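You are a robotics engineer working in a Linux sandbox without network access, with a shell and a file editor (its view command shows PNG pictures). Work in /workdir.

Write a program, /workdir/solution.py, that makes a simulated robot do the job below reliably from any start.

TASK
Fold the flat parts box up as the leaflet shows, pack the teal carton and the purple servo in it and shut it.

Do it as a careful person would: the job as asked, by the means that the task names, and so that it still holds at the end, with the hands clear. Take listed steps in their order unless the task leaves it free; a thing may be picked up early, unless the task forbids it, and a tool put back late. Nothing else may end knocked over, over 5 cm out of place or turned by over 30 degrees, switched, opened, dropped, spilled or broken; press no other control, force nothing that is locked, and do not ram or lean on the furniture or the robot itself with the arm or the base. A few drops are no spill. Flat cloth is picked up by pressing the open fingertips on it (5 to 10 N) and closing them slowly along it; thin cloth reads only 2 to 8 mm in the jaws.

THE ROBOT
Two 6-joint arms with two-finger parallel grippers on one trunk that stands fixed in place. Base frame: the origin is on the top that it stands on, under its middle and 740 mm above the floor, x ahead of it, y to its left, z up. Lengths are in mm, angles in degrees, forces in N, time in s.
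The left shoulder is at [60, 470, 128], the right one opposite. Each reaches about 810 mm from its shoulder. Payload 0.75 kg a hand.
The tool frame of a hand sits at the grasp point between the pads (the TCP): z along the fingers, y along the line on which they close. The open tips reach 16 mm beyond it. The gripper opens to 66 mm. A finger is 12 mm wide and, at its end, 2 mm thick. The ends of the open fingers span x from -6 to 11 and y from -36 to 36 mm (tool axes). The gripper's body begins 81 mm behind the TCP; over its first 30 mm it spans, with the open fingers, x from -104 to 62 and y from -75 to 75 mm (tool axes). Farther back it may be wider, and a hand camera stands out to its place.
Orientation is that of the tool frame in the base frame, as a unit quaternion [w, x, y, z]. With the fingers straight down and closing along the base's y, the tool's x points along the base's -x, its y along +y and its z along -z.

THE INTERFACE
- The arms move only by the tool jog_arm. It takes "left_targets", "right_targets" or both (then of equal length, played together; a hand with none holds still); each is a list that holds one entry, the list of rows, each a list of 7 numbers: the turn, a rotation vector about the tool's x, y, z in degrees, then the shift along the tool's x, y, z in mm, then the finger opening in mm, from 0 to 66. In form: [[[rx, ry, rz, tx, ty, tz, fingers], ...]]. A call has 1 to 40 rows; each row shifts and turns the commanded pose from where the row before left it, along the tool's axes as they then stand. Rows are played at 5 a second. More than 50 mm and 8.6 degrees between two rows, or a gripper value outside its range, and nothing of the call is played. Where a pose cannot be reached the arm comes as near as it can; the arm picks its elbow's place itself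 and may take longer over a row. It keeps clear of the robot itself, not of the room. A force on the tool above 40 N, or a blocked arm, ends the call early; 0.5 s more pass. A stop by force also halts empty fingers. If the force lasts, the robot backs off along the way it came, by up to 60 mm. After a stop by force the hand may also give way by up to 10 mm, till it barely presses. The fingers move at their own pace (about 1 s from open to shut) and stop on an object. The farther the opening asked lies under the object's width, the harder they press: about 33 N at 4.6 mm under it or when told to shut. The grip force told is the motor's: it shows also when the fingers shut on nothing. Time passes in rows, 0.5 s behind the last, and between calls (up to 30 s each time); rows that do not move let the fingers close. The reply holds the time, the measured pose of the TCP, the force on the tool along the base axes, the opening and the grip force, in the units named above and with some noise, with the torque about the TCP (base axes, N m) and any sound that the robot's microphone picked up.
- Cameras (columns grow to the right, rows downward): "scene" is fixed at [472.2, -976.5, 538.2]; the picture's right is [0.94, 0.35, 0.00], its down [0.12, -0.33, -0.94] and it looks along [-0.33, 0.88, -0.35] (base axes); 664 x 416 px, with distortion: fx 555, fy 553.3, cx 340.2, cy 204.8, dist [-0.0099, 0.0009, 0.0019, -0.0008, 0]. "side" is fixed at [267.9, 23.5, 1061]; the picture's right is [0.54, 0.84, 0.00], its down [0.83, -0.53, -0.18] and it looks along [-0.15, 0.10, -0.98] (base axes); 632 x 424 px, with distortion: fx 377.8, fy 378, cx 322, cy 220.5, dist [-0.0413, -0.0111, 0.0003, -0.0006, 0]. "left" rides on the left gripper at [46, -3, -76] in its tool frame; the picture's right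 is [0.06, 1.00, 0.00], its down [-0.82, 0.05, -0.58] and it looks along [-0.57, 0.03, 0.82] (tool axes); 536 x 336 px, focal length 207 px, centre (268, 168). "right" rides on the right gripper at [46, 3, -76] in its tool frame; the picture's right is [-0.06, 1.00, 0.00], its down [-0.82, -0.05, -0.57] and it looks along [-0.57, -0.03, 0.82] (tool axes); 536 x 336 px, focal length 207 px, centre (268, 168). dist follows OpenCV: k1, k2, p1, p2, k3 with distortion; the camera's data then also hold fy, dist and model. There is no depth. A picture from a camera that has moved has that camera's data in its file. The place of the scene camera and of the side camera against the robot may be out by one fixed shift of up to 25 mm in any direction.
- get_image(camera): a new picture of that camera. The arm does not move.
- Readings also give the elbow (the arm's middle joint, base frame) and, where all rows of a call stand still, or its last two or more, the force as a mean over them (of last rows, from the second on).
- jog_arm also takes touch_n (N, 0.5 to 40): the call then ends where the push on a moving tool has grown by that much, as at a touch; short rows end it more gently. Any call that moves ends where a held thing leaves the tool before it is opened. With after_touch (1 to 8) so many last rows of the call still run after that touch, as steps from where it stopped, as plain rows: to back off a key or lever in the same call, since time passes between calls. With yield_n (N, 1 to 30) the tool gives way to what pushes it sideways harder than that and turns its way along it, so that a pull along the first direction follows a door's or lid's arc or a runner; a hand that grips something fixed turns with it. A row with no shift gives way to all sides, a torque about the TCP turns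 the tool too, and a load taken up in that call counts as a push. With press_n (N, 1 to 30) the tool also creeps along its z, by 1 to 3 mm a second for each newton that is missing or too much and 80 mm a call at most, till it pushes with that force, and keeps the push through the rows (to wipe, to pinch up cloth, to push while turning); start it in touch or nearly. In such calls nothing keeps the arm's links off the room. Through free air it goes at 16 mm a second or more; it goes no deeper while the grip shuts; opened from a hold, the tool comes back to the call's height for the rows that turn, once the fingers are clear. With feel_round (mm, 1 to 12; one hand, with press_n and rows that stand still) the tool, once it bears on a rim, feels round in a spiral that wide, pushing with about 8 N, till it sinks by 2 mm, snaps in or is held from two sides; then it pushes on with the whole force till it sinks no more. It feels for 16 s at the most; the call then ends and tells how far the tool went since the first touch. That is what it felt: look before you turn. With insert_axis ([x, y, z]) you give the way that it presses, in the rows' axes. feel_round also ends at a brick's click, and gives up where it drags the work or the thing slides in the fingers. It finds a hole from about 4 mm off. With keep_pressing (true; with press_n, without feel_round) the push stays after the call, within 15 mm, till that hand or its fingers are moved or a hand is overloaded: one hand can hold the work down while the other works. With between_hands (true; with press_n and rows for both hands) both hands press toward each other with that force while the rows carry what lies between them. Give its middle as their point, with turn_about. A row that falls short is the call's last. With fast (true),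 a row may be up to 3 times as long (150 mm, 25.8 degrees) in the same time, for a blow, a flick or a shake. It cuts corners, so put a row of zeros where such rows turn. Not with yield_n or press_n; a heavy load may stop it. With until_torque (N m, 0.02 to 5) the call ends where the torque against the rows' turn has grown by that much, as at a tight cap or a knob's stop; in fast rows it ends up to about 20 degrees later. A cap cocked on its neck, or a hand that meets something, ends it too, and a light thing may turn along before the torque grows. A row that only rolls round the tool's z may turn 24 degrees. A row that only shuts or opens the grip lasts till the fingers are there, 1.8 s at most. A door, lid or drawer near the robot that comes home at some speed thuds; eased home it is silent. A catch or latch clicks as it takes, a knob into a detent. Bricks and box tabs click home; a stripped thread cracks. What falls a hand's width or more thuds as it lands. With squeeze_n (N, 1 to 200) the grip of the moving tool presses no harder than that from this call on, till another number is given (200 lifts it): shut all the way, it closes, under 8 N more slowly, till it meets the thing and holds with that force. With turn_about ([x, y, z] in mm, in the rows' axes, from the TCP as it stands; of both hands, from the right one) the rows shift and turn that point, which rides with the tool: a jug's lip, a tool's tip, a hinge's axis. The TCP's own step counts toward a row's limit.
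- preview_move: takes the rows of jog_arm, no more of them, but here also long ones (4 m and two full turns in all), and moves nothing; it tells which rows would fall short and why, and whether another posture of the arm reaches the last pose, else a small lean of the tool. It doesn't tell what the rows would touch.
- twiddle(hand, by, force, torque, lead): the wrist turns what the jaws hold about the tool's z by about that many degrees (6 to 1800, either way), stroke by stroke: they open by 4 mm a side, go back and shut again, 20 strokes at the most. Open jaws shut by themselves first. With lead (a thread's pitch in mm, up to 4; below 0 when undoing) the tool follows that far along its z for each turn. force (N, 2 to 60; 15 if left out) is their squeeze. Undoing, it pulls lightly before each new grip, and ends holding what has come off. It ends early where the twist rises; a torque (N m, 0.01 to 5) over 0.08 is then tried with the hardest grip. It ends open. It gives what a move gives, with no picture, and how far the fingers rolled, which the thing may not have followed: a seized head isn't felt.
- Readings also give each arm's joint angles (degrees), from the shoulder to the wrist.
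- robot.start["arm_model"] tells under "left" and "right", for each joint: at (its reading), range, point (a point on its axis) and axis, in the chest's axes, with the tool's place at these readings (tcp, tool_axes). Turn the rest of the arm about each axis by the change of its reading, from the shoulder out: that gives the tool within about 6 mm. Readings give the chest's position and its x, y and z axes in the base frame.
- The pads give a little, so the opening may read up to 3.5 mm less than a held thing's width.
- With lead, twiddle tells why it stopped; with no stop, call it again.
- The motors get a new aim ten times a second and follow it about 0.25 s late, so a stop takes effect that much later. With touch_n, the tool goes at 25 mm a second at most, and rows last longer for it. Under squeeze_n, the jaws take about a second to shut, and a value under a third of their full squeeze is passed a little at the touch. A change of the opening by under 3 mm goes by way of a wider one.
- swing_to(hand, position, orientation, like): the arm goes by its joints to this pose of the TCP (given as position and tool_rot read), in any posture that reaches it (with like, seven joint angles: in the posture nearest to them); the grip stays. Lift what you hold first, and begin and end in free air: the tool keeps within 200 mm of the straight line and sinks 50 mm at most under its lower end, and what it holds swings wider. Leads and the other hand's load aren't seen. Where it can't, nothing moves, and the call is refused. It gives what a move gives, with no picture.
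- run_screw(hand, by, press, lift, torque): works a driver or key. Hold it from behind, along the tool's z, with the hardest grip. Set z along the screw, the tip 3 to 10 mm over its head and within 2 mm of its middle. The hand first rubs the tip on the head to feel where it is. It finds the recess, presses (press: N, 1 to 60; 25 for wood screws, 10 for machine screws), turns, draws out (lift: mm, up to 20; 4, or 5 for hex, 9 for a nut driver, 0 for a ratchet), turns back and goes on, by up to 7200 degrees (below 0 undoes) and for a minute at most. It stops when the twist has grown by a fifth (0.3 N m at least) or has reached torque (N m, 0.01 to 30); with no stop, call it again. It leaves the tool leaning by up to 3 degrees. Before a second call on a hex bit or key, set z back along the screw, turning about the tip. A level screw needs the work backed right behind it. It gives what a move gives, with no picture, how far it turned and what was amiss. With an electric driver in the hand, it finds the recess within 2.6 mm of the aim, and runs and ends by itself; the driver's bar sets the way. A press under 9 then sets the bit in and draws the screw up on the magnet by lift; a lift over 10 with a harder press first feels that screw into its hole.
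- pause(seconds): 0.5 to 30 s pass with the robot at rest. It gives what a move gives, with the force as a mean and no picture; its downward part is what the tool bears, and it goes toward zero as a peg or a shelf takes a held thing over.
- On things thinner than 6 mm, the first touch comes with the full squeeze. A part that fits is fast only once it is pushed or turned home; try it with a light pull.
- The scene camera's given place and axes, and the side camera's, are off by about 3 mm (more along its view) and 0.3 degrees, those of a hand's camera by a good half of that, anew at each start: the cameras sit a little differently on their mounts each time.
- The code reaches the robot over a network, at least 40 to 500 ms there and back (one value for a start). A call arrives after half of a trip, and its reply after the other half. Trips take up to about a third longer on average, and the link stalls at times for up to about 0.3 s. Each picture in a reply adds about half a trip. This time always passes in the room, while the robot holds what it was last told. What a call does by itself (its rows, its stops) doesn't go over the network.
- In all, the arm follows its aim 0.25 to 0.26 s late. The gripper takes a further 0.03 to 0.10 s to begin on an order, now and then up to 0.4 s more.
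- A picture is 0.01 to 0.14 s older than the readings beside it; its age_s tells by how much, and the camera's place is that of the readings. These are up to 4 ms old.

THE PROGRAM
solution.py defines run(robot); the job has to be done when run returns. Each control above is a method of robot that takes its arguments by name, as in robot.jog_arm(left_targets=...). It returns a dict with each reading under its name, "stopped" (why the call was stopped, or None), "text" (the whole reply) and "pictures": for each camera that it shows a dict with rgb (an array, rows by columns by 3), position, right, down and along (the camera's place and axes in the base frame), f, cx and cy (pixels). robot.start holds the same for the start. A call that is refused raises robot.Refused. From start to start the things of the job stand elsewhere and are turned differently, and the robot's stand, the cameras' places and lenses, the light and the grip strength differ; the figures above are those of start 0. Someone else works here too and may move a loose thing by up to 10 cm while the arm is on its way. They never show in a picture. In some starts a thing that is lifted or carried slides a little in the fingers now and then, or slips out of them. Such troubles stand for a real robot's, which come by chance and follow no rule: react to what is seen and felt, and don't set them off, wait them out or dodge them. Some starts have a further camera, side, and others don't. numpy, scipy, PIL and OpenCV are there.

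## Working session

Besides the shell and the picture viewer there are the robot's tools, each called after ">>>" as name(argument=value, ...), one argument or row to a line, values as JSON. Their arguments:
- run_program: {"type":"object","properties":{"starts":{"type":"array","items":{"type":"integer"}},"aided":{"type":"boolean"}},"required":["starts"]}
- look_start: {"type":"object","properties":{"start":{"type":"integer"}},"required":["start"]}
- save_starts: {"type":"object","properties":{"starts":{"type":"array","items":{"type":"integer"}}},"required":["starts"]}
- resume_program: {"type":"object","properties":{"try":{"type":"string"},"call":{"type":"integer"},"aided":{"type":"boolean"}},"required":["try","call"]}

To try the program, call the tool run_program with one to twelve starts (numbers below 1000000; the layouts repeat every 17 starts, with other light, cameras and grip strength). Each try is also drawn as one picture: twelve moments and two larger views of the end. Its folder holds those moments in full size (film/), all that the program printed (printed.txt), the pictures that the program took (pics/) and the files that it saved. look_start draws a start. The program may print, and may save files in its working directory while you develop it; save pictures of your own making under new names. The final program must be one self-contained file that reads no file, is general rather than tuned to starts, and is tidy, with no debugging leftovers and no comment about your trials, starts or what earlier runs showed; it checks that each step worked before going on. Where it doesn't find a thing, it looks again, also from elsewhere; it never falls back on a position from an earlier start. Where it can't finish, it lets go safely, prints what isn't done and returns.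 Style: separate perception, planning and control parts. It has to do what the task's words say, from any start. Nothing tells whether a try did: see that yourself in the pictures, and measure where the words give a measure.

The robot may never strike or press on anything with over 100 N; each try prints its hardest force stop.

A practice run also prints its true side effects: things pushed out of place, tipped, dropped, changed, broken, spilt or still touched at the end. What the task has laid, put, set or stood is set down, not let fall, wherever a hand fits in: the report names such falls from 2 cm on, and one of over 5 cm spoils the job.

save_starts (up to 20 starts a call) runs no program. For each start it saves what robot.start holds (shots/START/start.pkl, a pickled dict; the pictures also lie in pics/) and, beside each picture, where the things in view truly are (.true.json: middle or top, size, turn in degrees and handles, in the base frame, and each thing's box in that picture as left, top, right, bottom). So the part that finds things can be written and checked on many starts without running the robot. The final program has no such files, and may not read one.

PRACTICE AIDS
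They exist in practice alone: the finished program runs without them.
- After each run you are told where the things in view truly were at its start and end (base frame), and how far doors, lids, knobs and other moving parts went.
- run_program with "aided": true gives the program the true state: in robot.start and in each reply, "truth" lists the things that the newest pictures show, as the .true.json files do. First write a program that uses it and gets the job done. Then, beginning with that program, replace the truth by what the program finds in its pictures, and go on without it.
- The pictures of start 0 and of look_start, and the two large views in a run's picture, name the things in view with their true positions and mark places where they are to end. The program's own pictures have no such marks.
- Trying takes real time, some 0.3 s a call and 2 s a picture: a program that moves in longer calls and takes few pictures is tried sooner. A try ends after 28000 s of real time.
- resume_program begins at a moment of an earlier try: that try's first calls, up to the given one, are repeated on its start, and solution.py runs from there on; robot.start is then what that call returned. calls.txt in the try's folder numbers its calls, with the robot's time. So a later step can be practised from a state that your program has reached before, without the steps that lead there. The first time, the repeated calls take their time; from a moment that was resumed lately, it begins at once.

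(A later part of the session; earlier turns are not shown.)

>>> run_program(
  starts=[100,101,102,103,104,105,106,107,108,109,110,111],
)

```text
start 100: the program ran to its end; ended at 948 s after 546 calls; force stops 9, the hardest at 47 N; side effects: post box lid is still touched; picture: runs/083_start100/film.png
truly, at the start (base frame, mm): flat parts box middle [136.0, -226.0, 2.0], turned 178.0 degrees; teal carton middle [133.0, 76.0, 8.0], turned 170.0 degrees; flat parts box inside top [136.0, -227.0, 3.0], turned 178.0 degrees; purple servo middle [107.0, 202.0, 10.0], turned 166.0 degrees; box leaflet middle [420.0, -307.0, 133.0], turned -88.0 degrees; red t-shirt middle [337.0, 247.0, 40.0]; flat parts box left front ear middle [260.0, -122.0, 2.0], turned to -0.0 degrees (shut 90.0, open 0.0); white basket middle [325.0, 265.0, 30.0], turned -90.0 degrees; flat parts box left lid wing middle [238.0, -449.0, 2.0], turned to 0.0 degrees (shut 90.0, open 0.0); flat parts box left back ear middle [253.0, -337.0, 2.0], turned to 0.0 degrees (shut 90.0, open 0.0); flat parts box inner wall middle [141.0, -51.0, 2.0], turned to -0.0 degrees (shut 90.0, open 0.0); flat parts box wall top middle [140.0, -83.0, 2.0], turned to -0.0 degrees (shut 90.0, open 0.0); flat parts box front wall middle [139.0, -115.0, 2.0], turned to -0.0 degrees (shut 90.0, open 0.0); folded blue t-shirt middle [320.0, -678.0, 31.0], turned -89.0 degrees; flat parts box left side middle [256.0, -230.0, 2.0], turned to 0.0 degrees (shut 90.0, open 0.0); folded blue t-shirt middle [328.0, -673.0, 10.0], turned -91.0 degrees
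truly, at the end (base frame, mm): flat parts box middle [211.0, 60.0, 2.0], turned 179.0 degrees; teal carton middle [181.0, 70.0, 11.0], turned 177.0 degrees; flat parts box inside top [211.0, 58.0, 3.0], turned 179.0 degrees; purple servo middle [257.0, 70.0, 13.0], turned -178.0 degrees; flat parts box lid flap middle [206.0, -154.0, 165.0], turned to 67.1 degrees (shut 90.0, open 0.0); flat parts box lid middle [207.0, -122.0, 82.0], turned to 35.8 degrees (shut 90.0, open 0.0); flat parts box wall top middle [213.0, 138.0, 60.0], turned to 80.0 degrees (shut 90.0, open 0.0); flat parts box right lid wing middle [122.0, -104.0, 98.0], turned to 94.6 degrees (shut 90.0, open 0.0); flat parts box left lid wing middle [293.0, -108.0, 98.0], turned to 92.7 degrees (shut 90.0, open 0.0); flat parts box front wall middle [213.0, 141.0, 31.0], turned to 89.6 degrees (shut 90.0, open 0.0); flat parts box inner wall middle [213.0, 134.0, 32.0], turned to 99.2 degrees (shut 90.0, open 0.0); flat parts box right front ear middle [150.0, 139.0, 31.0], turned to 89.6 degrees (shut 90.0, open 0.0); flat parts box left front ear middle [274.0, 136.0, 30.0], turned to 89.6 degrees (shut 90.0, open 0.0); flat parts box right side middle [119.0, 62.0, 31.0], turned to 88.8 degrees (shut 90.0, open 0.0); flat parts box back wall middle [208.0, -50.0, 11.0], turned to 18.5 degrees (shut 90.0, open 0.0); flat parts box right back ear middle [146.0, -19.0, 31.0], turned to 87.2 degrees (shut 90.0, open 0.0)
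truly, parts that move: flat parts box left front ear turns from 90 (shut) to 0 (open) degrees: -0 at the start, -73.6 to 155.6 on the way, 89.6 at the end; flat parts box left lid wing turns from 90 (shut) to 0 (open) degrees: 0 at the start, 0 to 171.9 on the way, 92.7 at the end; flat parts box left back ear turns from 90 (shut) to 0 (open) degrees: 0 at the start, -73.6 to 168.1 on the way, 91.1 at the end; flat parts box inner wall turns from 90 (shut) to 0 (open) degrees: -0 at the start, -0 to 110.8 on the way, 99.2 at the end; flat parts box wall top turns from 90 (shut) to 0 (open) degrees: -0 at the start, -0 to 94.2 on the way, 80 at the end; flat parts box front wall turns from 90 (shut) to 0 (open) degrees: -0 at the start, -0.1 to 90.7 on the way, 89.6 at the end; flat parts box left side turns from 90 (shut) to 0 (open) degrees: 0 at the start, 0 to 159.6 on the way, 91.1 at the end; flat parts box lid turns from 90 (shut) to 0 (open) degrees: 0 at the start, -2.4 to 79.5 on the way, 35.8 at the end
   7 s  done: find the box and the two items
  41 s  done: clear the work place
 206 s  done: fold the sides up
 245 s  done: turn the back ears in
 336 s  done: turn the front ears in
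 379 s  done: raise the front wall
 397 s  done: square the sides
 454 s  done: click the inner wall home
 534 s  done: crease the back wall
 592 s  done: raise the lid
 717 s  done: fold the lid's wings
 779 s  done: pack the carton and the servo
 852 s  done: fold the lid's flap
 876 s  done: lower the lid
 910 s  done: tuck the flap in
 948 s  done: shut the lid

start 101: the program ran to its end; ended at 903 s after 489 calls; force stops 2, the hardest at 43 N; side effects: none; picture: runs/083_start101/film.png
truly, at the start (base frame, mm): flat parts box middle [117.0, -163.0, 2.0], turned -179.0 degrees; teal carton middle [146.0, 144.0, 8.0], turned -62.0 degrees; flat parts box inside top [117.0, -165.0, 3.0], turned -179.0 degrees; purple servo middle [2.0, 213.0, 10.0], turned 125.0 degrees; box leaflet middle [458.0, -215.0, 133.0], turned -110.0 degrees; red t-shirt middle [337.0, 247.0, 40.0]; white basket middle [325.0, 265.0, 30.0], turned -90.0 degrees; flat parts box left side middle [238.0, -162.0, 2.0], turned to 0.0 degrees (shut 90.0, open 0.0); flat parts box left front ear middle [236.0, -55.0, 2.0], turned to -0.0 degrees (shut 90.0, open 0.0); flat parts box left back ear middle [239.0, -270.0, 2.0], turned to 0.0 degrees (shut 90.0, open 0.0); flat parts box left lid wing middle [229.0, -382.0, 2.0], turned to 0.0 degrees (shut 90.0, open 0.0); flat parts box front wall middle [116.0, -53.0, 2.0], turned to -0.0 degrees (shut 90.0, open 0.0); flat parts box back wall middle [118.0, -274.0, 2.0], turned to -0.0 degrees (shut 90.0, open 0.0); flat parts box wall top middle [116.0, -20.0, 2.0], turned to -0.0 degrees (shut 90.0, open 0.0); flat parts box inner wall middle [115.0, 12.0, 2.0], turned to -0.0 degrees (shut 90.0, open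 0.0); flat parts box lid middle [120.0, -380.0, 2.0], turned to 0.0 degrees (shut 90.0, open 0.0)
truly, at the end (base frame, mm): flat parts box middle [146.0, 10.0, 2.0], turned 173.0 degrees; teal carton middle [115.0, 24.0, 11.0], turned -7.0 degrees; flat parts box inside top [146.0, 9.0, 3.0], turned 173.0 degrees; purple servo middle [190.0, 11.0, 13.0], turned 172.0 degrees; flat parts box wall top middle [155.0, 88.0, 60.0], turned to 82.0 degrees (shut 90.0, open 0.0); flat parts box back wall middle [136.0, -72.0, 31.0], turned to 87.8 degrees (shut 90.0, open 0.0); flat parts box lid middle [145.0, 3.0, 60.0], turned to 92.0 degrees (shut 90.0, open 0.0); flat parts box left back ear middle [198.0, -75.0, 30.0], turned to 89.5 degrees (shut 90.0, open 0.0); flat parts box right back ear middle [75.0, -60.0, 31.0], turned to 89.5 degrees (shut 90.0, open 0.0); flat parts box lid flap middle [154.0, 80.0, 36.0], turned to 87.8 degrees (shut 90.0, open 0.0); flat parts box front wall middle [156.0, 92.0, 31.0], turned to 89.6 degrees (shut 90.0, open 0.0); flat parts box inner wall middle [155.0, 85.0, 32.0], turned to 97.2 degrees (shut 90.0, open 0.0); flat parts box left front ear middle [216.0, 81.0, 30.0], turned to 89.6 degrees (shut 90.0, open 0.0); flat parts box right front ear middle [93.0, 96.0, 31.0], turned to 89.6 degrees (shut 90.0, open 0.0); flat parts box left lid wing middle [231.0, -3.0, 37.0], turned to 92.7 degrees (shut 90.0, open 0.0); flat parts box right lid wing middle [60.0, 17.0, 37.0], turned to 90.9 degrees (shut 90.0, open 0.0)
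truly, parts that move: flat parts box left side turns from 90 (shut) to 0 (open) degrees: 0 at the start, 0 to 161.5 on the way, 91.1 at the end; flat parts box left front ear turns from 90 (shut) to 0 (open) degrees: -0 at the start, -78.9 to 159.6 on the way, 89.6 at the end; flat parts box left back ear turns from 90 (shut) to 0 (open) degrees: 0 at the start, -78.9 to 159.9 on the way, 89.5 at the end; flat parts box left lid wing turns from 90 (shut) to 0 (open) degrees: 0 at the start, -0.3 to 159.4 on the way, 92.7 at the end; flat parts box front wall turns from 90 (shut) to 0 (open) degrees: -0 at the start, -0 to 90.5 on the way, 89.6 at the end; flat parts box back wall turns from 90 (shut) to 0 (open) degrees: -0 at the start, -3.2 to 90.5 on the way, 87.8 at the end; flat parts box wall top turns from 90 (shut) to 0 (open) degrees: -0 at the start, -0 to 97.4 on the way, 82 at the end; flat parts box inner wall turns from 90 (shut) to 0 (open) degrees: -0 at the start, -0 to 109.3 on the way, 97.2 at the end
   7 s  done: find the box and the two items
  16 s  done: clear the work place
 207 s  done: fold the sides up
 247 s  done: turn the back ears in
 318 s  done: turn the front ears in
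 362 s  done: raise the front wall
 379 s  done: square the sides
 438 s  done: click the inner wall home
 484 s  done: crease the back wall
 543 s  done: raise the lid
 726 s  done: fold the lid's wings
 786 s  done: pack the carton and the servo
 827 s  done: fold the lid's flap
 852 s  done: lower the lid
 882 s  done: tuck the flap in
 902 s  done: shut the lid

start 102: the program ran to its end; ended at 844 s after 476 calls; force stops 2, the hardest at 50 N; side effects: post box left side is still touched; picture: runs/083_start102/film.png
truly, at the start (base frame, mm): flat parts box middle [27.0, 209.0, 2.0], turned -16.0 degrees; teal carton middle [113.0, -177.0, 8.0], turned -47.0 degrees; flat parts box inside top [28.0, 210.0, 3.0], turned -16.0 degrees; purple servo middle [115.0, -29.0, 10.0], turned -61.0 degrees; flat parts box right lid wing middle [192.0, 391.0, 2.0], turned to 0.0 degrees (shut 90.0, open 0.0); flat parts box right back ear middle [172.0, 280.0, 2.0], turned to 0.0 degrees (shut 90.0, open 0.0); flat parts box lid flap middle [113.0, 514.0, 2.0], turned to 0.0 degrees (shut 90.0, open 0.0); flat parts box lid middle [86.0, 417.0, 2.0], turned to 0.0 degrees (shut 90.0, open 0.0); flat parts box back wall middle [57.0, 315.0, 2.0], turned to -0.0 degrees (shut 90.0, open 0.0); flat parts box right side middle [144.0, 176.0, 2.0], turned to -0.0 degrees (shut 90.0, open 0.0)
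truly, at the end (base frame, mm): flat parts box middle [142.0, -28.0, 2.0], turned -3.0 degrees; teal carton middle [107.0, -48.0, 11.0], turned 178.0 degrees; flat parts box inside top [142.0, -26.0, 3.0], turned -3.0 degrees; purple servo middle [189.0, -49.0, 13.0], turned 178.0 degrees; flat parts box back wall middle [146.0, 55.0, 31.0], turned to 87.9 degrees (shut 90.0, open 0.0); flat parts box lid middle [143.0, -21.0, 59.0], turned to 92.8 degrees (shut 90.0, open 0.0); flat parts box wall top middle [139.0, -106.0, 60.0], turned to 81.8 degrees (shut 90.0, open 0.0); flat parts box left back ear middle [84.0, 54.0, 31.0], turned to 89.5 degrees (shut 90.0, open 0.0); flat parts box right back ear middle [207.0, 48.0, 30.0], turned to 89.5 degrees (shut 90.0, open 0.0); flat parts box front wall middle [138.0, -109.0, 31.0], turned to 89.6 degrees (shut 90.0, open 0.0); flat parts box inner wall middle [139.0, -102.0, 32.0], turned to 97.4 degrees (shut 90.0, open 0.0); flat parts box lid flap middle [139.0, -98.0, 33.0], turned to 87.1 degrees (shut 90.0, open 0.0); flat parts box left lid wing middle [56.0, -20.0, 36.0], turned to 92.1 degrees (shut 90.0, open 0.0); flat parts box left front ear middle [76.0, -103.0, 31.0], turned to 89.6 degrees (shut 90.0, open 0.0); flat parts box right front ear middle [200.0, -109.0, 30.0], turned to 89.6 degrees (shut 90.0, open 0.0); flat parts box right lid wing middle [228.0, -28.0, 36.0], turned to 94.2 degrees (shut 90.0, open 0.0)
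truly, parts that move: flat parts box right lid wing turns from 90 (shut) to 0 (open) degrees: 0 at the start, 0 to 168 on the way, 94.2 at the end; flat parts box right back ear turns from 90 (shut) to 0 (open) degrees: 0 at the start, -76.8 to 157.4 on the way, 89.5 at the end; flat parts box lid flap turns from 90 (shut) to 0 (open) degrees: 0 at the start, -35.9 to 113.9 on the way, 87.1 at the end; flat parts box lid turns from 90 (shut) to 0 (open) degrees: 0 at the start, -0.8 to 92.8 on the way, 92.8 at the end; flat parts box back wall turns from 90 (shut) to 0 (open) degrees: -0 at the start, -3.4 to 90.4 on the way, 87.9 at the end; flat parts box right side turns from 90 (shut) to 0 (open) degrees: -0 at the start, -0 to 160.6 on the way, 91.1 at the end; flat parts box right front ear turns from 90 (shut) to 0 (open) degrees: -0 at the start, -76.8 to 143.1 on the way, 89.6 at the end; flat parts box front wall turns from 90 (shut) to 0 (open) degrees: -0 at the start, -0.1 to 90.5 on the way, 89.6 at the end
   7 s  done: find the box and the two items
  40 s  done: clear the work place
 243 s  done: fold the sides up
 283 s  done: turn the back ears in
 347 s  done: turn the front ears in
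 390 s  done: raise the front wall
 408 s  done: square the sides
 462 s  done: click the inner wall home
 507 s  done: crease the back wall
 553 s  done: raise the lid
 672 s  done: fold the lid's wings
 734 s  done: pack the carton and the servo
 774 s  done: fold the lid's flap
 795 s  done: lower the lid
 824 s  done: tuck the flap in
 844 s  done: shut the lid

start 103: the program ran to its end; ended at 1095 s after 650 calls; force stops 2, the hardest at 47 N; side effects: none; picture: runs/083_start103/film.png
truly, at the start (base frame, mm): flat parts box middle [151.0, -194.0, 2.0], turned 153.0 degrees; teal carton middle [103.0, 222.0, 8.0], turned -6.0 degrees; flat parts box inside top [150.0, -195.0, 3.0], turned 153.0 degrees; purple servo middle [8.0, 257.0, 10.0], turned 93.0 degrees; box leaflet middle [451.0, -183.0, 133.0], turned -107.0 degrees; flat parts box left side middle [258.0, -249.0, 2.0], turned to 0.0 degrees (shut 90.0, open 0.0); flat parts box left front ear middle [307.0, -153.0, 2.0], turned to -0.0 degrees (shut 90.0, open 0.0); flat parts box left back ear middle [209.0, -344.0, 2.0], turned to 0.0 degrees (shut 90.0, open 0.0); flat parts box inner wall middle [231.0, -38.0, 2.0], turned to -0.0 degrees (shut 90.0, open 0.0); red t-shirt middle [337.0, 297.0, 40.0]; flat parts box wall top middle [216.0, -66.0, 2.0], turned to -0.0 degrees (shut 90.0, open 0.0); flat parts box front wall middle [201.0, -95.0, 2.0], turned to -0.0 degrees (shut 90.0, open 0.0); white basket middle [325.0, 315.0, 30.0], turned -90.0 degrees; flat parts box back wall middle [100.0, -292.0, 2.0], turned to -0.0 degrees (shut 90.0, open 0.0); flat parts box left lid wing middle [148.0, -439.0, 2.0], turned to 0.0 degrees (shut 90.0, open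 0.0); flat parts box right front ear middle [93.0, -43.0, 2.0], turned to -0.0 degrees (shut 90.0, open 0.0)
truly, at the end (base frame, mm): flat parts box middle [155.0, -4.0, 2.0], turned 175.0 degrees; teal carton middle [126.0, 7.0, 11.0], turned -7.0 degrees; flat parts box inside top [155.0, -5.0, 3.0], turned 175.0 degrees; purple servo middle [197.0, -3.0, 13.0], turned 176.0 degrees; flat parts box back wall middle [148.0, -86.0, 31.0], turned to 87.7 degrees (shut 90.0, open 0.0); flat parts box lid middle [154.0, -11.0, 63.0], turned to 89.5 degrees (shut 90.0, open 0.0); flat parts box wall top middle [161.0, 75.0, 60.0], turned to 82.0 degrees (shut 90.0, open 0.0); flat parts box right back ear middle [86.0, -77.0, 31.0], turned to 89.5 degrees (shut 90.0, open 0.0); flat parts box left back ear middle [210.0, -87.0, 30.0], turned to 89.9 degrees (shut 90.0, open 0.0); flat parts box lid flap middle [161.0, 66.0, 43.0], turned to 89.9 degrees (shut 90.0, open 0.0); flat parts box front wall middle [162.0, 78.0, 31.0], turned to 89.6 degrees (shut 90.0, open 0.0); flat parts box inner wall middle [161.0, 71.0, 32.0], turned to 97.2 degrees (shut 90.0, open 0.0); flat parts box right lid wing middle [72.0, 0.0, 42.0], turned to 101.1 degrees (shut 90.0, open 0.0); flat parts box left lid wing middle [240.0, -14.0, 41.0], turned to 92.1 degrees (shut 90.0, open 0.0); flat parts box left front ear middle [223.0, 69.0, 30.0], turned to 89.6 degrees (shut 90.0, open 0.0); flat parts box right side middle [63.0, 4.0, 31.0], turned to 89.5 degrees (shut 90.0, open 0.0)
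truly, parts that move: flat parts box left side turns from 90 (shut) to 0 (open) degrees: 0 at the start, 0 to 161.7 on the way, 90.9 at the end; flat parts box left front ear turns from 90 (shut) to 0 (open) degrees: -0 at the start, -78.9 to 157.9 on the way, 89.6 at the end; flat parts box left back ear turns from 90 (shut) to 0 (open) degrees: 0 at the start, -78.9 to 165.8 on the way, 89.9 at the end; flat parts box inner wall turns from 90 (shut) to 0 (open) degrees: -0 at the start, -0 to 108.9 on the way, 97.2 at the end; flat parts box wall top turns from 90 (shut) to 0 (open) degrees: -0 at the start, -0 to 96.8 on the way, 82 at the end; flat parts box front wall turns from 90 (shut) to 0 (open) degrees: -0 at the start, -0.1 to 91 on the way, 89.6 at the end; flat parts box back wall turns from 90 (shut) to 0 (open) degrees: -0 at the start, -3.2 to 90.9 on the way, 87.7 at the end; flat parts box left lid wing turns from 90 (shut) to 0 (open) degrees: 0 at the start, 0 to 161.2 on the way, 92.1 at the end
   7 s  done: find the box and the two items
  12 s  done: clear the work place
 279 s  done: fold the sides up
 315 s  done: turn the back ears in
 397 s  done: turn the front ears in
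 438 s  done: raise the front wall
 456 s  done: square the sides
 507 s  done: click the inner wall home
 551 s  done: crease the back wall
 610 s  done: raise the lid
 925 s  done: fold the lid's wings
 984 s  done: pack the carton and the servo
1023 s  done: fold the lid's flap
1046 s  done: lower the lid
1074 s  done: tuck the flap in
1094 s  done: shut the lid

start 104: the program ran to its end; ended at 783 s after 449 calls; force stops 1, the hardest at 44 N; side effects: none; picture: runs/083_start104/film.png
truly, at the start (base frame, mm): flat parts box middle [117.0, -204.0, 2.0], turned 173.0 degrees; teal carton middle [10.0, 172.0, 8.0], turned -75.0 degrees; flat parts box inside top [117.0, -206.0, 3.0], turned 173.0 degrees; purple servo middle [141.0, 80.0, 10.0], turned -123.0 degrees; red t-shirt middle [337.0, 247.0, 40.0]; white basket middle [325.0, 265.0, 30.0], turned -90.0 degrees; flat parts box left lid wing middle [200.0, -435.0, 2.0], turned to 0.0 degrees (shut 90.0, open 0.0); flat parts box left back ear middle [224.0, -325.0, 2.0], turned to 0.0 degrees (shut 90.0, open 0.0); box leaflet middle [462.0, -192.0, 133.0], turned -83.0 degrees; folded blue t-shirt middle [320.0, -678.0, 31.0], turned -89.0 degrees; folded blue t-shirt middle [329.0, -673.0, 10.0], turned -91.0 degrees; flat parts box left side middle [237.0, -218.0, 2.0], turned to 0.0 degrees (shut 90.0, open 0.0); flat parts box lid middle [92.0, -419.0, 2.0], turned to 0.0 degrees (shut 90.0, open 0.0); flat parts box back wall middle [104.0, -314.0, 2.0], turned to -0.0 degrees (shut 90.0, open 0.0); teal t-shirt middle [558.0, -686.0, 40.0]; grey basket middle [570.0, -705.0, 30.0], turned -90.0 degrees
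truly, at the end (base frame, mm): flat parts box middle [152.0, -11.0, 2.0], turned 178.0 degrees; teal carton middle [120.0, -2.0, 11.0], turned -2.0 degrees; flat parts box inside top [152.0, -13.0, 3.0], turned 178.0 degrees; purple servo middle [197.0, -9.0, 13.0], turned -1.0 degrees; flat parts box wall top middle [155.0, 67.0, 60.0], turned to 81.7 degrees (shut 90.0, open 0.0); flat parts box back wall middle [149.0, -94.0, 31.0], turned to 87.9 degrees (shut 90.0, open 0.0); flat parts box lid middle [152.0, -18.0, 59.0], turned to 92.9 degrees (shut 90.0, open 0.0); flat parts box left back ear middle [211.0, -92.0, 30.0], turned to 89.5 degrees (shut 90.0, open 0.0); flat parts box right back ear middle [87.0, -88.0, 31.0], turned to 89.5 degrees (shut 90.0, open 0.0); flat parts box front wall middle [155.0, 71.0, 31.0], turned to 89.6 degrees (shut 90.0, open 0.0); flat parts box inner wall middle [155.0, 63.0, 32.0], turned to 97.5 degrees (shut 90.0, open 0.0); flat parts box lid flap middle [155.0, 59.0, 33.0], turned to 87.0 degrees (shut 90.0, open 0.0); flat parts box right front ear middle [93.0, 69.0, 31.0], turned to 89.6 degrees (shut 90.0, open 0.0); flat parts box left front ear middle [216.0, 65.0, 30.0], turned to 89.6 degrees (shut 90.0, open 0.0); flat parts box left lid wing middle [238.0, -18.0, 36.0], turned to 92.2 degrees (shut 90.0, open 0.0); flat parts box right lid wing middle [66.0, -12.0, 36.0], turned to 92.2 degrees (shut 90.0, open 0.0)
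truly, parts that move: flat parts box left lid wing turns from 90 (shut) to 0 (open) degrees: 0 at the start, 0 to 162.9 on the way, 92.2 at the end; flat parts box left back ear turns from 90 (shut) to 0 (open) degrees: 0 at the start, -78.6 to 159.9 on the way, 89.5 at the end; flat parts box left side turns from 90 (shut) to 0 (open) degrees: 0 at the start, 0 to 161.1 on the way, 91.2 at the end; flat parts box lid turns from 90 (shut) to 0 (open) degrees: 0 at the start, -0.8 to 92.9 on the way, 92.9 at the end; flat parts box back wall turns from 90 (shut) to 0 (open) degrees: -0 at the start, -3 to 90.4 on the way, 87.9 at the end; flat parts box right side turns from 90 (shut) to 0 (open) degrees: -0 at the start, -0 to 153.2 on the way, 89.6 at the end; flat parts box front wall turns from 90 (shut) to 0 (open) degrees: -0 at the start, -0 to 90.5 on the way, 89.6 at the end; flat parts box right back ear turns from 90 (shut) to 0 (open) degrees: 0 at the start, -53 to 156.4 on the way, 89.5 at the end
   7 s  done: find the box and the two items
  41 s  done: clear the work place
 199 s  done: fold the sides up
 243 s  done: turn the back ears in
 310 s  done: turn the front ears in
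 352 s  done: raise the front wall
 368 s  done: square the sides
 423 s  done: click the inner wall home
 468 s  done: crease the back wall
 514 s  done: raise the lid
 621 s  done: fold the lid's wings
 675 s  done: pack the carton and the servo
 714 s  done: fold the lid's flap
 734 s  done: lower the lid
 762 s  done: tuck the flap in
 782 s  done: shut the lid

start 105: the program ran to its end; ended at 833 s after 497 calls; force stops 4, the hardest at 54 N; side effects: none; picture: runs/083_start105/film.png
truly, at the start (base frame, mm): flat parts box middle [133.0, -195.0, 2.0], turned 160.0 degrees; teal carton middle [143.0, 92.0, 8.0], turned -37.0 degrees; flat parts box inside top [132.0, -196.0, 3.0], turned 160.0 degrees; purple servo middle [19.0, 197.0, 10.0], turned 6.0 degrees; flat parts box inner wall middle [193.0, -30.0, 2.0], turned to -0.0 degrees (shut 90.0, open 0.0); flat parts box wall top middle [182.0, -60.0, 2.0], turned to -0.0 degrees (shut 90.0, open 0.0); box leaflet middle [416.0, -168.0, 133.0], turned -95.0 degrees; flat parts box left front ear middle [283.0, -135.0, 2.0], turned to -0.0 degrees (shut 90.0, open 0.0); flat parts box front wall middle [171.0, -90.0, 2.0], turned to -0.0 degrees (shut 90.0, open 0.0); red t-shirt middle [337.0, 197.0, 40.0]; white basket middle [325.0, 215.0, 30.0], turned -90.0 degrees; flat parts box left side middle [246.0, -236.0, 2.0], turned to 0.0 degrees (shut 90.0, open 0.0); flat parts box right front ear middle [57.0, -52.0, 2.0], turned to -0.0 degrees (shut 90.0, open 0.0); flat parts box left back ear middle [209.0, -337.0, 2.0], turned to 0.0 degrees (shut 90.0, open 0.0); flat parts box left lid wing middle [161.0, -438.0, 2.0], turned to 0.0 degrees (shut 90.0, open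 0.0); flat parts box right side middle [20.0, -153.0, 2.0], turned to -0.0 degrees (shut 90.0, open 0.0)
truly, at the end (base frame, mm): flat parts box middle [159.0, -5.0, 2.0], turned 176.0 degrees; teal carton middle [127.0, 10.0, 11.0], turned -4.0 degrees; flat parts box inside top [159.0, -6.0, 3.0], turned 176.0 degrees; purple servo middle [198.0, 0.0, 13.0], turned 86.0 degrees; flat parts box back wall middle [154.0, -87.0, 31.0], turned to 87.8 degrees (shut 90.0, open 0.0); flat parts box lid middle [159.0, -12.0, 59.0], turned to 92.3 degrees (shut 90.0, open 0.0); flat parts box wall top middle [164.0, 74.0, 60.0], turned to 82.0 degrees (shut 90.0, open 0.0); flat parts box left back ear middle [216.0, -87.0, 30.0], turned to 89.5 degrees (shut 90.0, open 0.0); flat parts box right back ear middle [92.0, -79.0, 31.0], turned to 89.5 degrees (shut 90.0, open 0.0); flat parts box front wall middle [165.0, 77.0, 31.0], turned to 89.6 degrees (shut 90.0, open 0.0); flat parts box lid flap middle [164.0, 65.0, 35.0], turned to 87.5 degrees (shut 90.0, open 0.0); flat parts box inner wall middle [164.0, 70.0, 32.0], turned to 97.2 degrees (shut 90.0, open 0.0); flat parts box left lid wing middle [246.0, -14.0, 37.0], turned to 90.6 degrees (shut 90.0, open 0.0); flat parts box right front ear middle [102.0, 78.0, 31.0], turned to 89.6 degrees (shut 90.0, open 0.0); flat parts box left front ear middle [226.0, 70.0, 30.0], turned to 89.6 degrees (shut 90.0, open 0.0); flat parts box right lid wing middle [73.0, -3.0, 37.0], turned to 92.7 degrees (shut 90.0, open 0.0)
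truly, parts that move: flat parts box inner wall turns from 90 (shut) to 0 (open) degrees: -0 at the start, -0 to 108.8 on the way, 97.2 at the end; flat parts box wall top turns from 90 (shut) to 0 (open) degrees: -0 at the start, -0 to 97.9 on the way, 82 at the end; flat parts box left front ear turns from 90 (shut) to 0 (open) degrees: -0 at the start, -78.7 to 158.5 on the way, 89.6 at the end; flat parts box front wall turns from 90 (shut) to 0 (open) degrees: -0 at the start, -0 to 90.8 on the way, 89.6 at the end; flat parts box left side turns from 90 (shut) to 0 (open) degrees: 0 at the start, 0 to 161.2 on the way, 91.2 at the end; flat parts box right front ear turns from 90 (shut) to 0 (open) degrees: -0 at the start, -40.5 to 151.1 on the way, 89.6 at the end; flat parts box left back ear turns from 90 (shut) to 0 (open) degrees: 0 at the start, -78.6 to 161.5 on the way, 89.5 at the end; flat parts box left lid wing turns from 90 (shut) to 0 (open) degrees: 0 at the start, 0 to 160.6 on the way, 90.6 at the end
   7 s  done: find the box and the two items
  37 s  done: clear the work place
 243 s  done: fold the sides up
 281 s  done: turn the back ears in
 351 s  done: turn the front ears in
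 392 s  done: raise the front wall
 407 s  done: square the sides
 452 s  done: click the inner wall home
 498 s  done: crease the back wall
 542 s  done: raise the lid
 647 s  done: fold the lid's wings
 698 s  done: pack the carton and the servo
 738 s  done: fold the lid's flap
 757 s  done: lower the lid
 814 s  done: tuck the flap in
 833 s  done: shut the lid

start 106: the program ran to its end; ended at 924 s after 459 calls; force stops 0; side effects: none; picture: runs/083_start106/film.png
truly, at the start (base frame, mm): flat parts box middle [182.0, -202.0, 2.0], turned -176.0 degrees; teal carton middle [59.0, 181.0, 8.0], turned -84.0 degrees; flat parts box inside top [182.0, -204.0, 3.0], turned -176.0 degrees; purple servo middle [137.0, 244.0, 10.0], turned -82.0 degrees; box leaflet middle [470.0, -198.0, 133.0], turned -81.0 degrees; flat parts box left side middle [303.0, -193.0, 2.0], turned to 0.0 degrees (shut 90.0, open 0.0); flat parts box left back ear middle [311.0, -300.0, 2.0], turned to 0.0 degrees (shut 90.0, open 0.0); red t-shirt middle [337.0, 247.0, 40.0]; flat parts box left front ear middle [294.0, -85.0, 2.0], turned to -0.0 degrees (shut 90.0, open 0.0); white basket middle [325.0, 265.0, 30.0], turned -90.0 degrees; flat parts box back wall middle [191.0, -312.0, 2.0], turned to -0.0 degrees (shut 90.0, open 0.0); flat parts box left lid wing middle [308.0, -413.0, 2.0], turned to 0.0 degrees (shut 90.0, open 0.0); flat parts box inner wall middle [169.0, -27.0, 2.0], turned to -0.0 degrees (shut 90.0, open 0.0); flat parts box wall top middle [172.0, -59.0, 2.0], turned to -0.0 degrees (shut 90.0, open 0.0); flat parts box front wall middle [174.0, -91.0, 2.0], turned to -0.0 degrees (shut 90.0, open 0.0); flat parts box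 lid middle [199.0, -417.0, 2.0], turned to 0.0 degrees (shut 90.0, open 0.0)
truly, at the end (base frame, mm): flat parts box middle [164.0, -20.0, 2.0], turned 176.0 degrees; teal carton middle [133.0, -3.0, 11.0], turned -5.0 degrees; flat parts box inside top [164.0, -22.0, 3.0], turned 176.0 degrees; purple servo middle [208.0, -14.0, 13.0], turned -6.0 degrees; flat parts box lid middle [163.0, -27.0, 60.0], turned to 91.5 degrees (shut 90.0, open 0.0); flat parts box wall top middle [170.0, 58.0, 60.0], turned to 81.3 degrees (shut 90.0, open 0.0); flat parts box back wall middle [158.0, -102.0, 31.0], turned to 87.8 degrees (shut 90.0, open 0.0); flat parts box right back ear middle [96.0, -94.0, 31.0], turned to 89.5 degrees (shut 90.0, open 0.0); flat parts box left back ear middle [219.0, -103.0, 30.0], turned to 89.5 degrees (shut 90.0, open 0.0); flat parts box lid flap middle [169.0, 50.0, 37.0], turned to 88.3 degrees (shut 90.0, open 0.0); flat parts box front wall middle [170.0, 62.0, 31.0], turned to 89.6 degrees (shut 90.0, open 0.0); flat parts box inner wall middle [169.0, 55.0, 32.0], turned to 97.9 degrees (shut 90.0, open 0.0); flat parts box left front ear middle [231.0, 54.0, 30.0], turned to 89.6 degrees (shut 90.0, open 0.0); flat parts box right lid wing middle [79.0, -17.0, 38.0], turned to 95.8 degrees (shut 90.0, open 0.0); flat parts box right front ear middle [107.0, 63.0, 31.0], turned to 89.6 degrees (shut 90.0, open 0.0); flat parts box left lid wing middle [249.0, -30.0, 38.0], turned to 94.0 degrees (shut 90.0, open 0.0)
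truly, parts that move: flat parts box left side turns from 90 (shut) to 0 (open) degrees: 0 at the start, 0 to 161.2 on the way, 91.1 at the end; flat parts box left back ear turns from 90 (shut) to 0 (open) degrees: 0 at the start, -78.8 to 157.4 on the way, 89.5 at the end; flat parts box left front ear turns from 90 (shut) to 0 (open) degrees: -0 at the start, -78.8 to 154.5 on the way, 89.6 at the end; flat parts box back wall turns from 90 (shut) to 0 (open) degrees: -0 at the start, -3 to 90.5 on the way, 87.8 at the end; flat parts box left lid wing turns from 90 (shut) to 0 (open) degrees: 0 at the start, 0 to 164.5 on the way, 94 at the end; flat parts box inner wall turns from 90 (shut) to 0 (open) degrees: -0 at the start, -0 to 109 on the way, 97.9 at the end; flat parts box wall top turns from 90 (shut) to 0 (open) degrees: -0 at the start, -0 to 97 on the way, 81.3 at the end; flat parts box front wall turns from 90 (shut) to 0 (open) degrees: -0 at the start, -0.1 to 91 on the way, 89.6 at the end
   7 s  done: find the box and the two items
  17 s  done: clear the work place
 245 s  done: fold the sides up
 289 s  done: turn the back ears in
 363 s  done: turn the front ears in
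 413 s  done: raise the front wall
 433 s  done: square the sides
 496 s  done: click the inner wall home
 546 s  done: crease the back wall
 598 s  done: raise the lid
 723 s  done: fold the lid's wings
 794 s  done: pack the carton and the servo
 839 s  done: fold the lid's flap
 867 s  done: lower the lid
 899 s  done: tuck the flap in
 923 s  done: shut the lid

start 107: the program ran to its end; ended at 963 s after 495 calls; force stops 2, the hardest at 45 N; side effects: none; picture: runs/083_start107/film.png
truly, at the start (base frame, mm): flat parts box middle [15.0, 208.0, 2.0], turned 12.0 degrees; teal carton middle [134.0, -162.0, 8.0], turned 127.0 degrees; flat parts box inside top [15.0, 209.0, 3.0], turned 12.0 degrees; purple servo middle [20.0, -163.0, 10.0], turned 43.0 degrees; flat parts box right side middle [133.0, 233.0, 2.0], turned to -0.0 degrees (shut 90.0, open 0.0); flat parts box right back ear middle [110.0, 338.0, 2.0], turned to 0.0 degrees (shut 90.0, open 0.0); flat parts box right front ear middle [155.0, 128.0, 2.0], turned to -0.0 degrees (shut 90.0, open 0.0); flat parts box back wall middle [-8.0, 316.0, 2.0], turned to -0.0 degrees (shut 90.0, open 0.0); flat parts box front wall middle [38.0, 99.0, 2.0], turned to -0.0 degrees (shut 90.0, open 0.0); flat parts box wall top middle [45.0, 68.0, 2.0], turned to -0.0 degrees (shut 90.0, open 0.0); flat parts box lid middle [-30.0, 419.0, 2.0], turned to 0.0 degrees (shut 90.0, open 0.0)
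truly, at the end (base frame, mm): flat parts box middle [154.0, -14.0, 2.0], turned 1.0 degrees; teal carton middle [118.0, -21.0, 11.0], turned 2.0 degrees; flat parts box inside top [154.0, -12.0, 3.0], turned 1.0 degrees; purple servo middle [201.0, -25.0, 13.0], turned 7.0 degrees; flat parts box back wall middle [152.0, 69.0, 31.0], turned to 87.9 degrees (shut 90.0, open 0.0); flat parts box wall top middle [155.0, -92.0, 60.0], turned to 81.0 degrees (shut 90.0, open 0.0); flat parts box lid middle [153.0, -7.0, 58.0], turned to 93.1 degrees (shut 90.0, open 0.0); flat parts box left back ear middle [90.0, 64.0, 31.0], turned to 89.5 degrees (shut 90.0, open 0.0); flat parts box right back ear middle [215.0, 66.0, 31.0], turned to 89.5 degrees (shut 90.0, open 0.0); flat parts box front wall middle [155.0, -95.0, 31.0], turned to 89.6 degrees (shut 90.0, open 0.0); flat parts box inner wall middle [155.0, -88.0, 32.0], turned to 98.2 degrees (shut 90.0, open 0.0); flat parts box lid flap middle [155.0, -84.0, 32.0], turned to 86.7 degrees (shut 90.0, open 0.0); flat parts box left front ear middle [92.0, -93.0, 31.0], turned to 89.6 degrees (shut 90.0, open 0.0); flat parts box right front ear middle [217.0, -91.0, 31.0], turned to 89.6 degrees (shut 90.0, open 0.0); flat parts box left lid wing middle [70.0, -11.0, 36.0], turned to 98.5 degrees (shut 90.0, open 0.0); flat parts box right lid wing middle [239.0, -8.0, 36.0], turned to 94.3 degrees (shut 90.0, open 0.0)
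truly, parts that move: flat parts box right side turns from 90 (shut) to 0 (open) degrees: -0 at the start, -0 to 153.7 on the way, 90 at the end; flat parts box right back ear turns from 90 (shut) to 0 (open) degrees: 0 at the start, -54.6 to 153.4 on the way, 89.5 at the end; flat parts box right front ear turns from 90 (shut) to 0 (open) degrees: -0 at the start, -54.6 to 156 on the way, 89.6 at the end; flat parts box back wall turns from 90 (shut) to 0 (open) degrees: -0 at the start, -3.5 to 90.4 on the way, 87.9 at the end; flat parts box front wall turns from 90 (shut) to 0 (open) degrees: -0 at the start, -0.1 to 90.5 on the way, 89.6 at the end; flat parts box wall top turns from 90 (shut) to 0 (open) degrees: -0 at the start, -0 to 97.8 on the way, 81 at the end; flat parts box lid turns from 90 (shut) to 0 (open) degrees: 0 at the start, -0.7 to 93.1 on the way, 93.1 at the end; flat parts box inner wall turns from 90 (shut) to 0 (open) degrees: -0 at the start, -0 to 109.1 on the way, 98.2 at the end
   7 s  done: find the box and the two items
  20 s  done: clear the work place
 225 s  done: fold the sides up
 266 s  done: turn the back ears in
 346 s  done: turn the front ears in
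 394 s  done: raise the front wall
 413 s  done: square the sides
 464 s  done: click the inner wall home
 514 s  done: crease the back wall
 563 s  done: raise the lid
 777 s  done: fold the lid's wings
 842 s  done: pack the carton and the servo
 885 s  done: fold the lid's flap
 909 s  done: lower the lid
 941 s  done: tuck the flap in
 962 s  done: shut the lid

start 108: the program ran to its end; ended at 976 s after 516 calls; force stops 1, the hardest at 46 N; side effects: none; picture: runs/083_start108/film.png
truly, at the start (base frame, mm): flat parts box middle [23.0, 208.0, 2.0], turned -26.0 degrees; teal carton middle [152.0, -66.0, 8.0], turned 69.0 degrees; flat parts box inside top [23.0, 210.0, 3.0], turned -26.0 degrees; purple servo middle [41.0, -166.0, 10.0], turned -139.0 degrees; flat parts box right lid wing middle [216.0, 359.0, 2.0], turned to 0.0 degrees (shut 90.0, open 0.0); flat parts box lid flap middle [159.0, 494.0, 2.0], turned to 0.0 degrees (shut 90.0, open 0.0); flat parts box lid middle [116.0, 403.0, 2.0], turned to 0.0 degrees (shut 90.0, open 0.0); flat parts box right back ear middle [178.0, 253.0, 2.0], turned to 0.0 degrees (shut 90.0, open 0.0); flat parts box back wall middle [70.0, 308.0, 2.0], turned to -0.0 degrees (shut 90.0, open 0.0); flat parts box right side middle [131.0, 156.0, 2.0], turned to -0.0 degrees (shut 90.0, open 0.0)
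truly, at the end (base frame, mm): flat parts box middle [164.0, 7.0, 2.0], turned 2.0 degrees; teal carton middle [134.0, 0.0, 11.0], turned 3.0 degrees; flat parts box inside top [164.0, 8.0, 3.0], turned 2.0 degrees; purple servo middle [209.0, 6.0, 13.0], turned -177.0 degrees; flat parts box back wall middle [161.0, 89.0, 31.0], turned to 87.9 degrees (shut 90.0, open 0.0); flat parts box wall top middle [167.0, -72.0, 60.0], turned to 80.1 degrees (shut 90.0, open 0.0); flat parts box lid middle [164.0, 14.0, 58.0], turned to 93.1 degrees (shut 90.0, open 0.0); flat parts box left back ear middle [99.0, 83.0, 30.0], turned to 89.6 degrees (shut 90.0, open 0.0); flat parts box right back ear middle [223.0, 87.0, 30.0], turned to 89.5 degrees (shut 90.0, open 0.0); flat parts box front wall middle [167.0, -75.0, 31.0], turned to 89.6 degrees (shut 90.0, open 0.0); flat parts box inner wall middle [167.0, -68.0, 32.0], turned to 99.1 degrees (shut 90.0, open 0.0); flat parts box lid flap middle [167.0, -64.0, 32.0], turned to 86.8 degrees (shut 90.0, open 0.0); flat parts box left front ear middle [105.0, -74.0, 30.0], turned to 89.6 degrees (shut 90.0, open 0.0); flat parts box right front ear middle [229.0, -69.0, 30.0], turned to 89.6 degrees (shut 90.0, open 0.0); flat parts box right lid wing middle [249.0, 14.0, 36.0], turned to 94.7 degrees (shut 90.0, open 0.0); flat parts box left side middle [73.0, 3.0, 31.0], turned to 90.1 degrees (shut 90.0, open 0.0)
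truly, parts that move: flat parts box right lid wing turns from 90 (shut) to 0 (open) degrees: 0 at the start, 0 to 167.2 on the way, 94.7 at the end; flat parts box lid flap turns from 90 (shut) to 0 (open) degrees: 0 at the start, -38.7 to 110.5 on the way, 86.8 at the end; flat parts box lid turns from 90 (shut) to 0 (open) degrees: 0 at the start, -0.7 to 93.1 on the way, 93.1 at the end; flat parts box right back ear turns from 90 (shut) to 0 (open) degrees: 0 at the start, -77.3 to 156.2 on the way, 89.5 at the end; flat parts box back wall turns from 90 (shut) to 0 (open) degrees: -0 at the start, -3.1 to 90.4 on the way, 87.9 at the end; flat parts box right side turns from 90 (shut) to 0 (open) degrees: -0 at the start, -0 to 160.8 on the way, 91 at the end; flat parts box right front ear turns from 90 (shut) to 0 (open) degrees: -0 at the start, -77.4 to 154.2 on the way, 89.6 at the end; flat parts box left back ear turns from 90 (shut) to 0 (open) degrees: 0 at the start, -69.2 to 172 on the way, 89.6 at the end
   7 s  done: find the box and the two items
  47 s  done: clear the work place
 338 s  done: fold the sides up
 380 s  done: turn the back ears in
 462 s  done: turn the front ears in
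 508 s  done: raise the front wall
 526 s  done: square the sides
 576 s  done: click the inner wall home
 627 s  done: crease the back wall
 677 s  done: raise the lid
 796 s  done: fold the lid's wings
 855 s  done: pack the carton and the servo
 899 s  done: fold the lid's flap
 922 s  done: lower the lid
 952 s  done: tuck the flap in
 975 s  done: shut the lid

start 109: the program ran to its end; ended at 986 s after 601 calls; force stops 5, the hardest at 47 N; side effects: post box lid is still touched; picture: runs/083_start109/film.png
truly, at the start (base frame, mm): flat parts box middle [85.0, -232.0, 2.0], turned 166.0 degrees; teal carton middle [14.0, 109.0, 8.0], turned -81.0 degrees; flat parts box inside top [85.0, -234.0, 3.0], turned 166.0 degrees; purple servo middle [157.0, 245.0, 10.0], turned -11.0 degrees; box leaflet middle [411.0, -149.0, 133.0], turned -88.0 degrees; flat parts box inner wall middle [129.0, -63.0, 2.0], turned to -0.0 degrees (shut 90.0, open 0.0); flat parts box left front ear middle [229.0, -158.0, 2.0], turned to -0.0 degrees (shut 90.0, open 0.0); flat parts box wall top middle [121.0, -94.0, 2.0], turned to -0.0 degrees (shut 90.0, open 0.0); red t-shirt middle [337.0, 247.0, 40.0]; flat parts box front wall middle [113.0, -125.0, 2.0], turned to -0.0 degrees (shut 90.0, open 0.0); flat parts box left side middle [202.0, -263.0, 2.0], turned to -0.0 degrees (shut 90.0, open 0.0); white basket middle [325.0, 265.0, 30.0], turned -90.0 degrees; flat parts box left back ear middle [175.0, -367.0, 2.0], turned to 0.0 degrees (shut 90.0, open 0.0); flat parts box right front ear middle [-4.0, -98.0, 2.0], turned to -0.0 degrees (shut 90.0, open 0.0); flat parts box left lid wing middle [136.0, -473.0, 2.0], turned to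 0.0 degrees (shut 90.0, open 0.0); flat parts box back wall middle [58.0, -340.0, 2.0], turned to -0.0 degrees (shut 90.0, open 0.0)
truly, at the end (base frame, mm): flat parts box middle [163.0, 25.0, 2.0], turned -179.0 degrees; teal carton middle [132.0, 25.0, 11.0], turned 1.0 degrees; flat parts box inside top [163.0, 23.0, 3.0], turned -179.0 degrees; purple servo middle [206.0, 30.0, 13.0], turned 8.0 degrees; flat parts box lid middle [165.0, -74.0, 127.0], turned to 40.7 degrees (shut 90.0, open 0.0); flat parts box lid flap middle [164.0, -38.0, 205.0], turned to 73.5 degrees (shut 90.0, open 0.0); flat parts box right lid wing middle [73.0, -54.0, 127.0], turned to 79.1 degrees (shut 90.0, open 0.0); flat parts box left lid wing middle [249.0, -50.0, 126.0], turned to 96.1 degrees (shut 90.0, open 0.0); flat parts box back wall middle [165.0, -72.0, 26.0], turned to 58.7 degrees (shut 90.0, open 0.0); flat parts box right back ear middle [102.0, -53.0, 31.0], turned to 94.3 degrees (shut 90.0, open 0.0); flat parts box left back ear middle [226.0, -51.0, 30.0], turned to 91.2 degrees (shut 90.0, open 0.0); flat parts box wall top middle [161.0, 103.0, 60.0], turned to 82.4 degrees (shut 90.0, open 0.0); flat parts box front wall middle [161.0, 107.0, 31.0], turned to 89.6 degrees (shut 90.0, open 0.0); flat parts box inner wall middle [161.0, 99.0, 32.0], turned to 96.8 degrees (shut 90.0, open 0.0); flat parts box right side middle [71.0, 23.0, 31.0], turned to 89.6 degrees (shut 90.0, open 0.0); flat parts box right front ear middle [99.0, 102.0, 31.0], turned to 89.6 degrees (shut 90.0, open 0.0)
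truly, parts that move: flat parts box inner wall turns from 90 (shut) to 0 (open) degrees: -0 at the start, -0 to 105.6 on the way, 96.8 at the end; flat parts box left front ear turns from 90 (shut) to 0 (open) degrees: -0 at the start, -78.8 to 155.7 on the way, 89.6 at the end; flat parts box wall top turns from 90 (shut) to 0 (open) degrees: -0 at the start, -0 to 97.5 on the way, 82.4 at the end; flat parts box front wall turns from 90 (shut) to 0 (open) degrees: -0 at the start, -0 to 90.5 on the way, 89.6 at the end; flat parts box left side turns from 90 (shut) to 0 (open) degrees: -0 at the start, -0 to 161.8 on the way, 91 at the end; flat parts box left back ear turns from 90 (shut) to 0 (open) degrees: 0 at the start, -78.8 to 165.8 on the way, 91.2 at the end; flat parts box right front ear turns from 90 (shut) to 0 (open) degrees: -0 at the start, -48.9 to 151.8 on the way, 89.6 at the end; flat parts box left lid wing turns from 90 (shut) to 0 (open) degrees: 0 at the start, 0 to 166 on the way, 96.1 at the end
   7 s  done: find the box and the two items
  35 s  done: clear the work place
 292 s  done: fold the sides up
 329 s  done: turn the back ears in
 393 s  done: turn the front ears in
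 435 s  done: raise the front wall
 451 s  done: square the sides
 492 s  done: click the inner wall home
 537 s  done: crease the back wall
 583 s  done: raise the lid
 791 s  done: fold the lid's wings
 842 s  done: pack the carton and the servo
 881 s  done: fold the lid's flap
 903 s  done: lower the lid
Stopped: the flap is not tucked in. Not done: tuck the flap in; shut the lid

start 110: the program ran to its end; ended at 921 s after 510 calls; force stops 2, the hardest at 47 N; side effects: post box lid is still touched; picture: runs/083_start110/film.png
truly, at the start (base frame, mm): flat parts box middle [158.0, -139.0, 2.0], turned 165.0 degrees; teal carton middle [0.0, 168.0, 8.0], turned 103.0 degrees; flat parts box inside top [158.0, -140.0, 3.0], turned 165.0 degrees; purple servo middle [161.0, 150.0, 10.0], turned -47.0 degrees; box leaflet middle [460.0, -190.0, 133.0], turned -84.0 degrees; flat parts box left side middle [275.0, -169.0, 2.0], turned to 0.0 degrees (shut 90.0, open 0.0); flat parts box left front ear middle [302.0, -65.0, 2.0], turned to -0.0 degrees (shut 90.0, open 0.0); red t-shirt middle [337.0, 247.0, 40.0]; flat parts box left back ear middle [248.0, -273.0, 2.0], turned to 0.0 degrees (shut 90.0, open 0.0); white basket middle [325.0, 265.0, 30.0], turned -90.0 degrees; flat parts box front wall middle [186.0, -32.0, 2.0], turned to -0.0 degrees (shut 90.0, open 0.0); flat parts box wall top middle [194.0, 0.0, 2.0], turned to -0.0 degrees (shut 90.0, open 0.0); flat parts box inner wall middle [202.0, 31.0, 2.0], turned to -0.0 degrees (shut 90.0, open 0.0); flat parts box back wall middle [130.0, -246.0, 2.0], turned to -0.0 degrees (shut 90.0, open 0.0); flat parts box left lid wing middle [209.0, -379.0, 2.0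], turned to 0.0 degrees (shut 90.0, open 0.0); flat parts box right side middle [42.0, -108.0, 2.0], turned to -0.0 degrees (shut 90.0, open 0.0)
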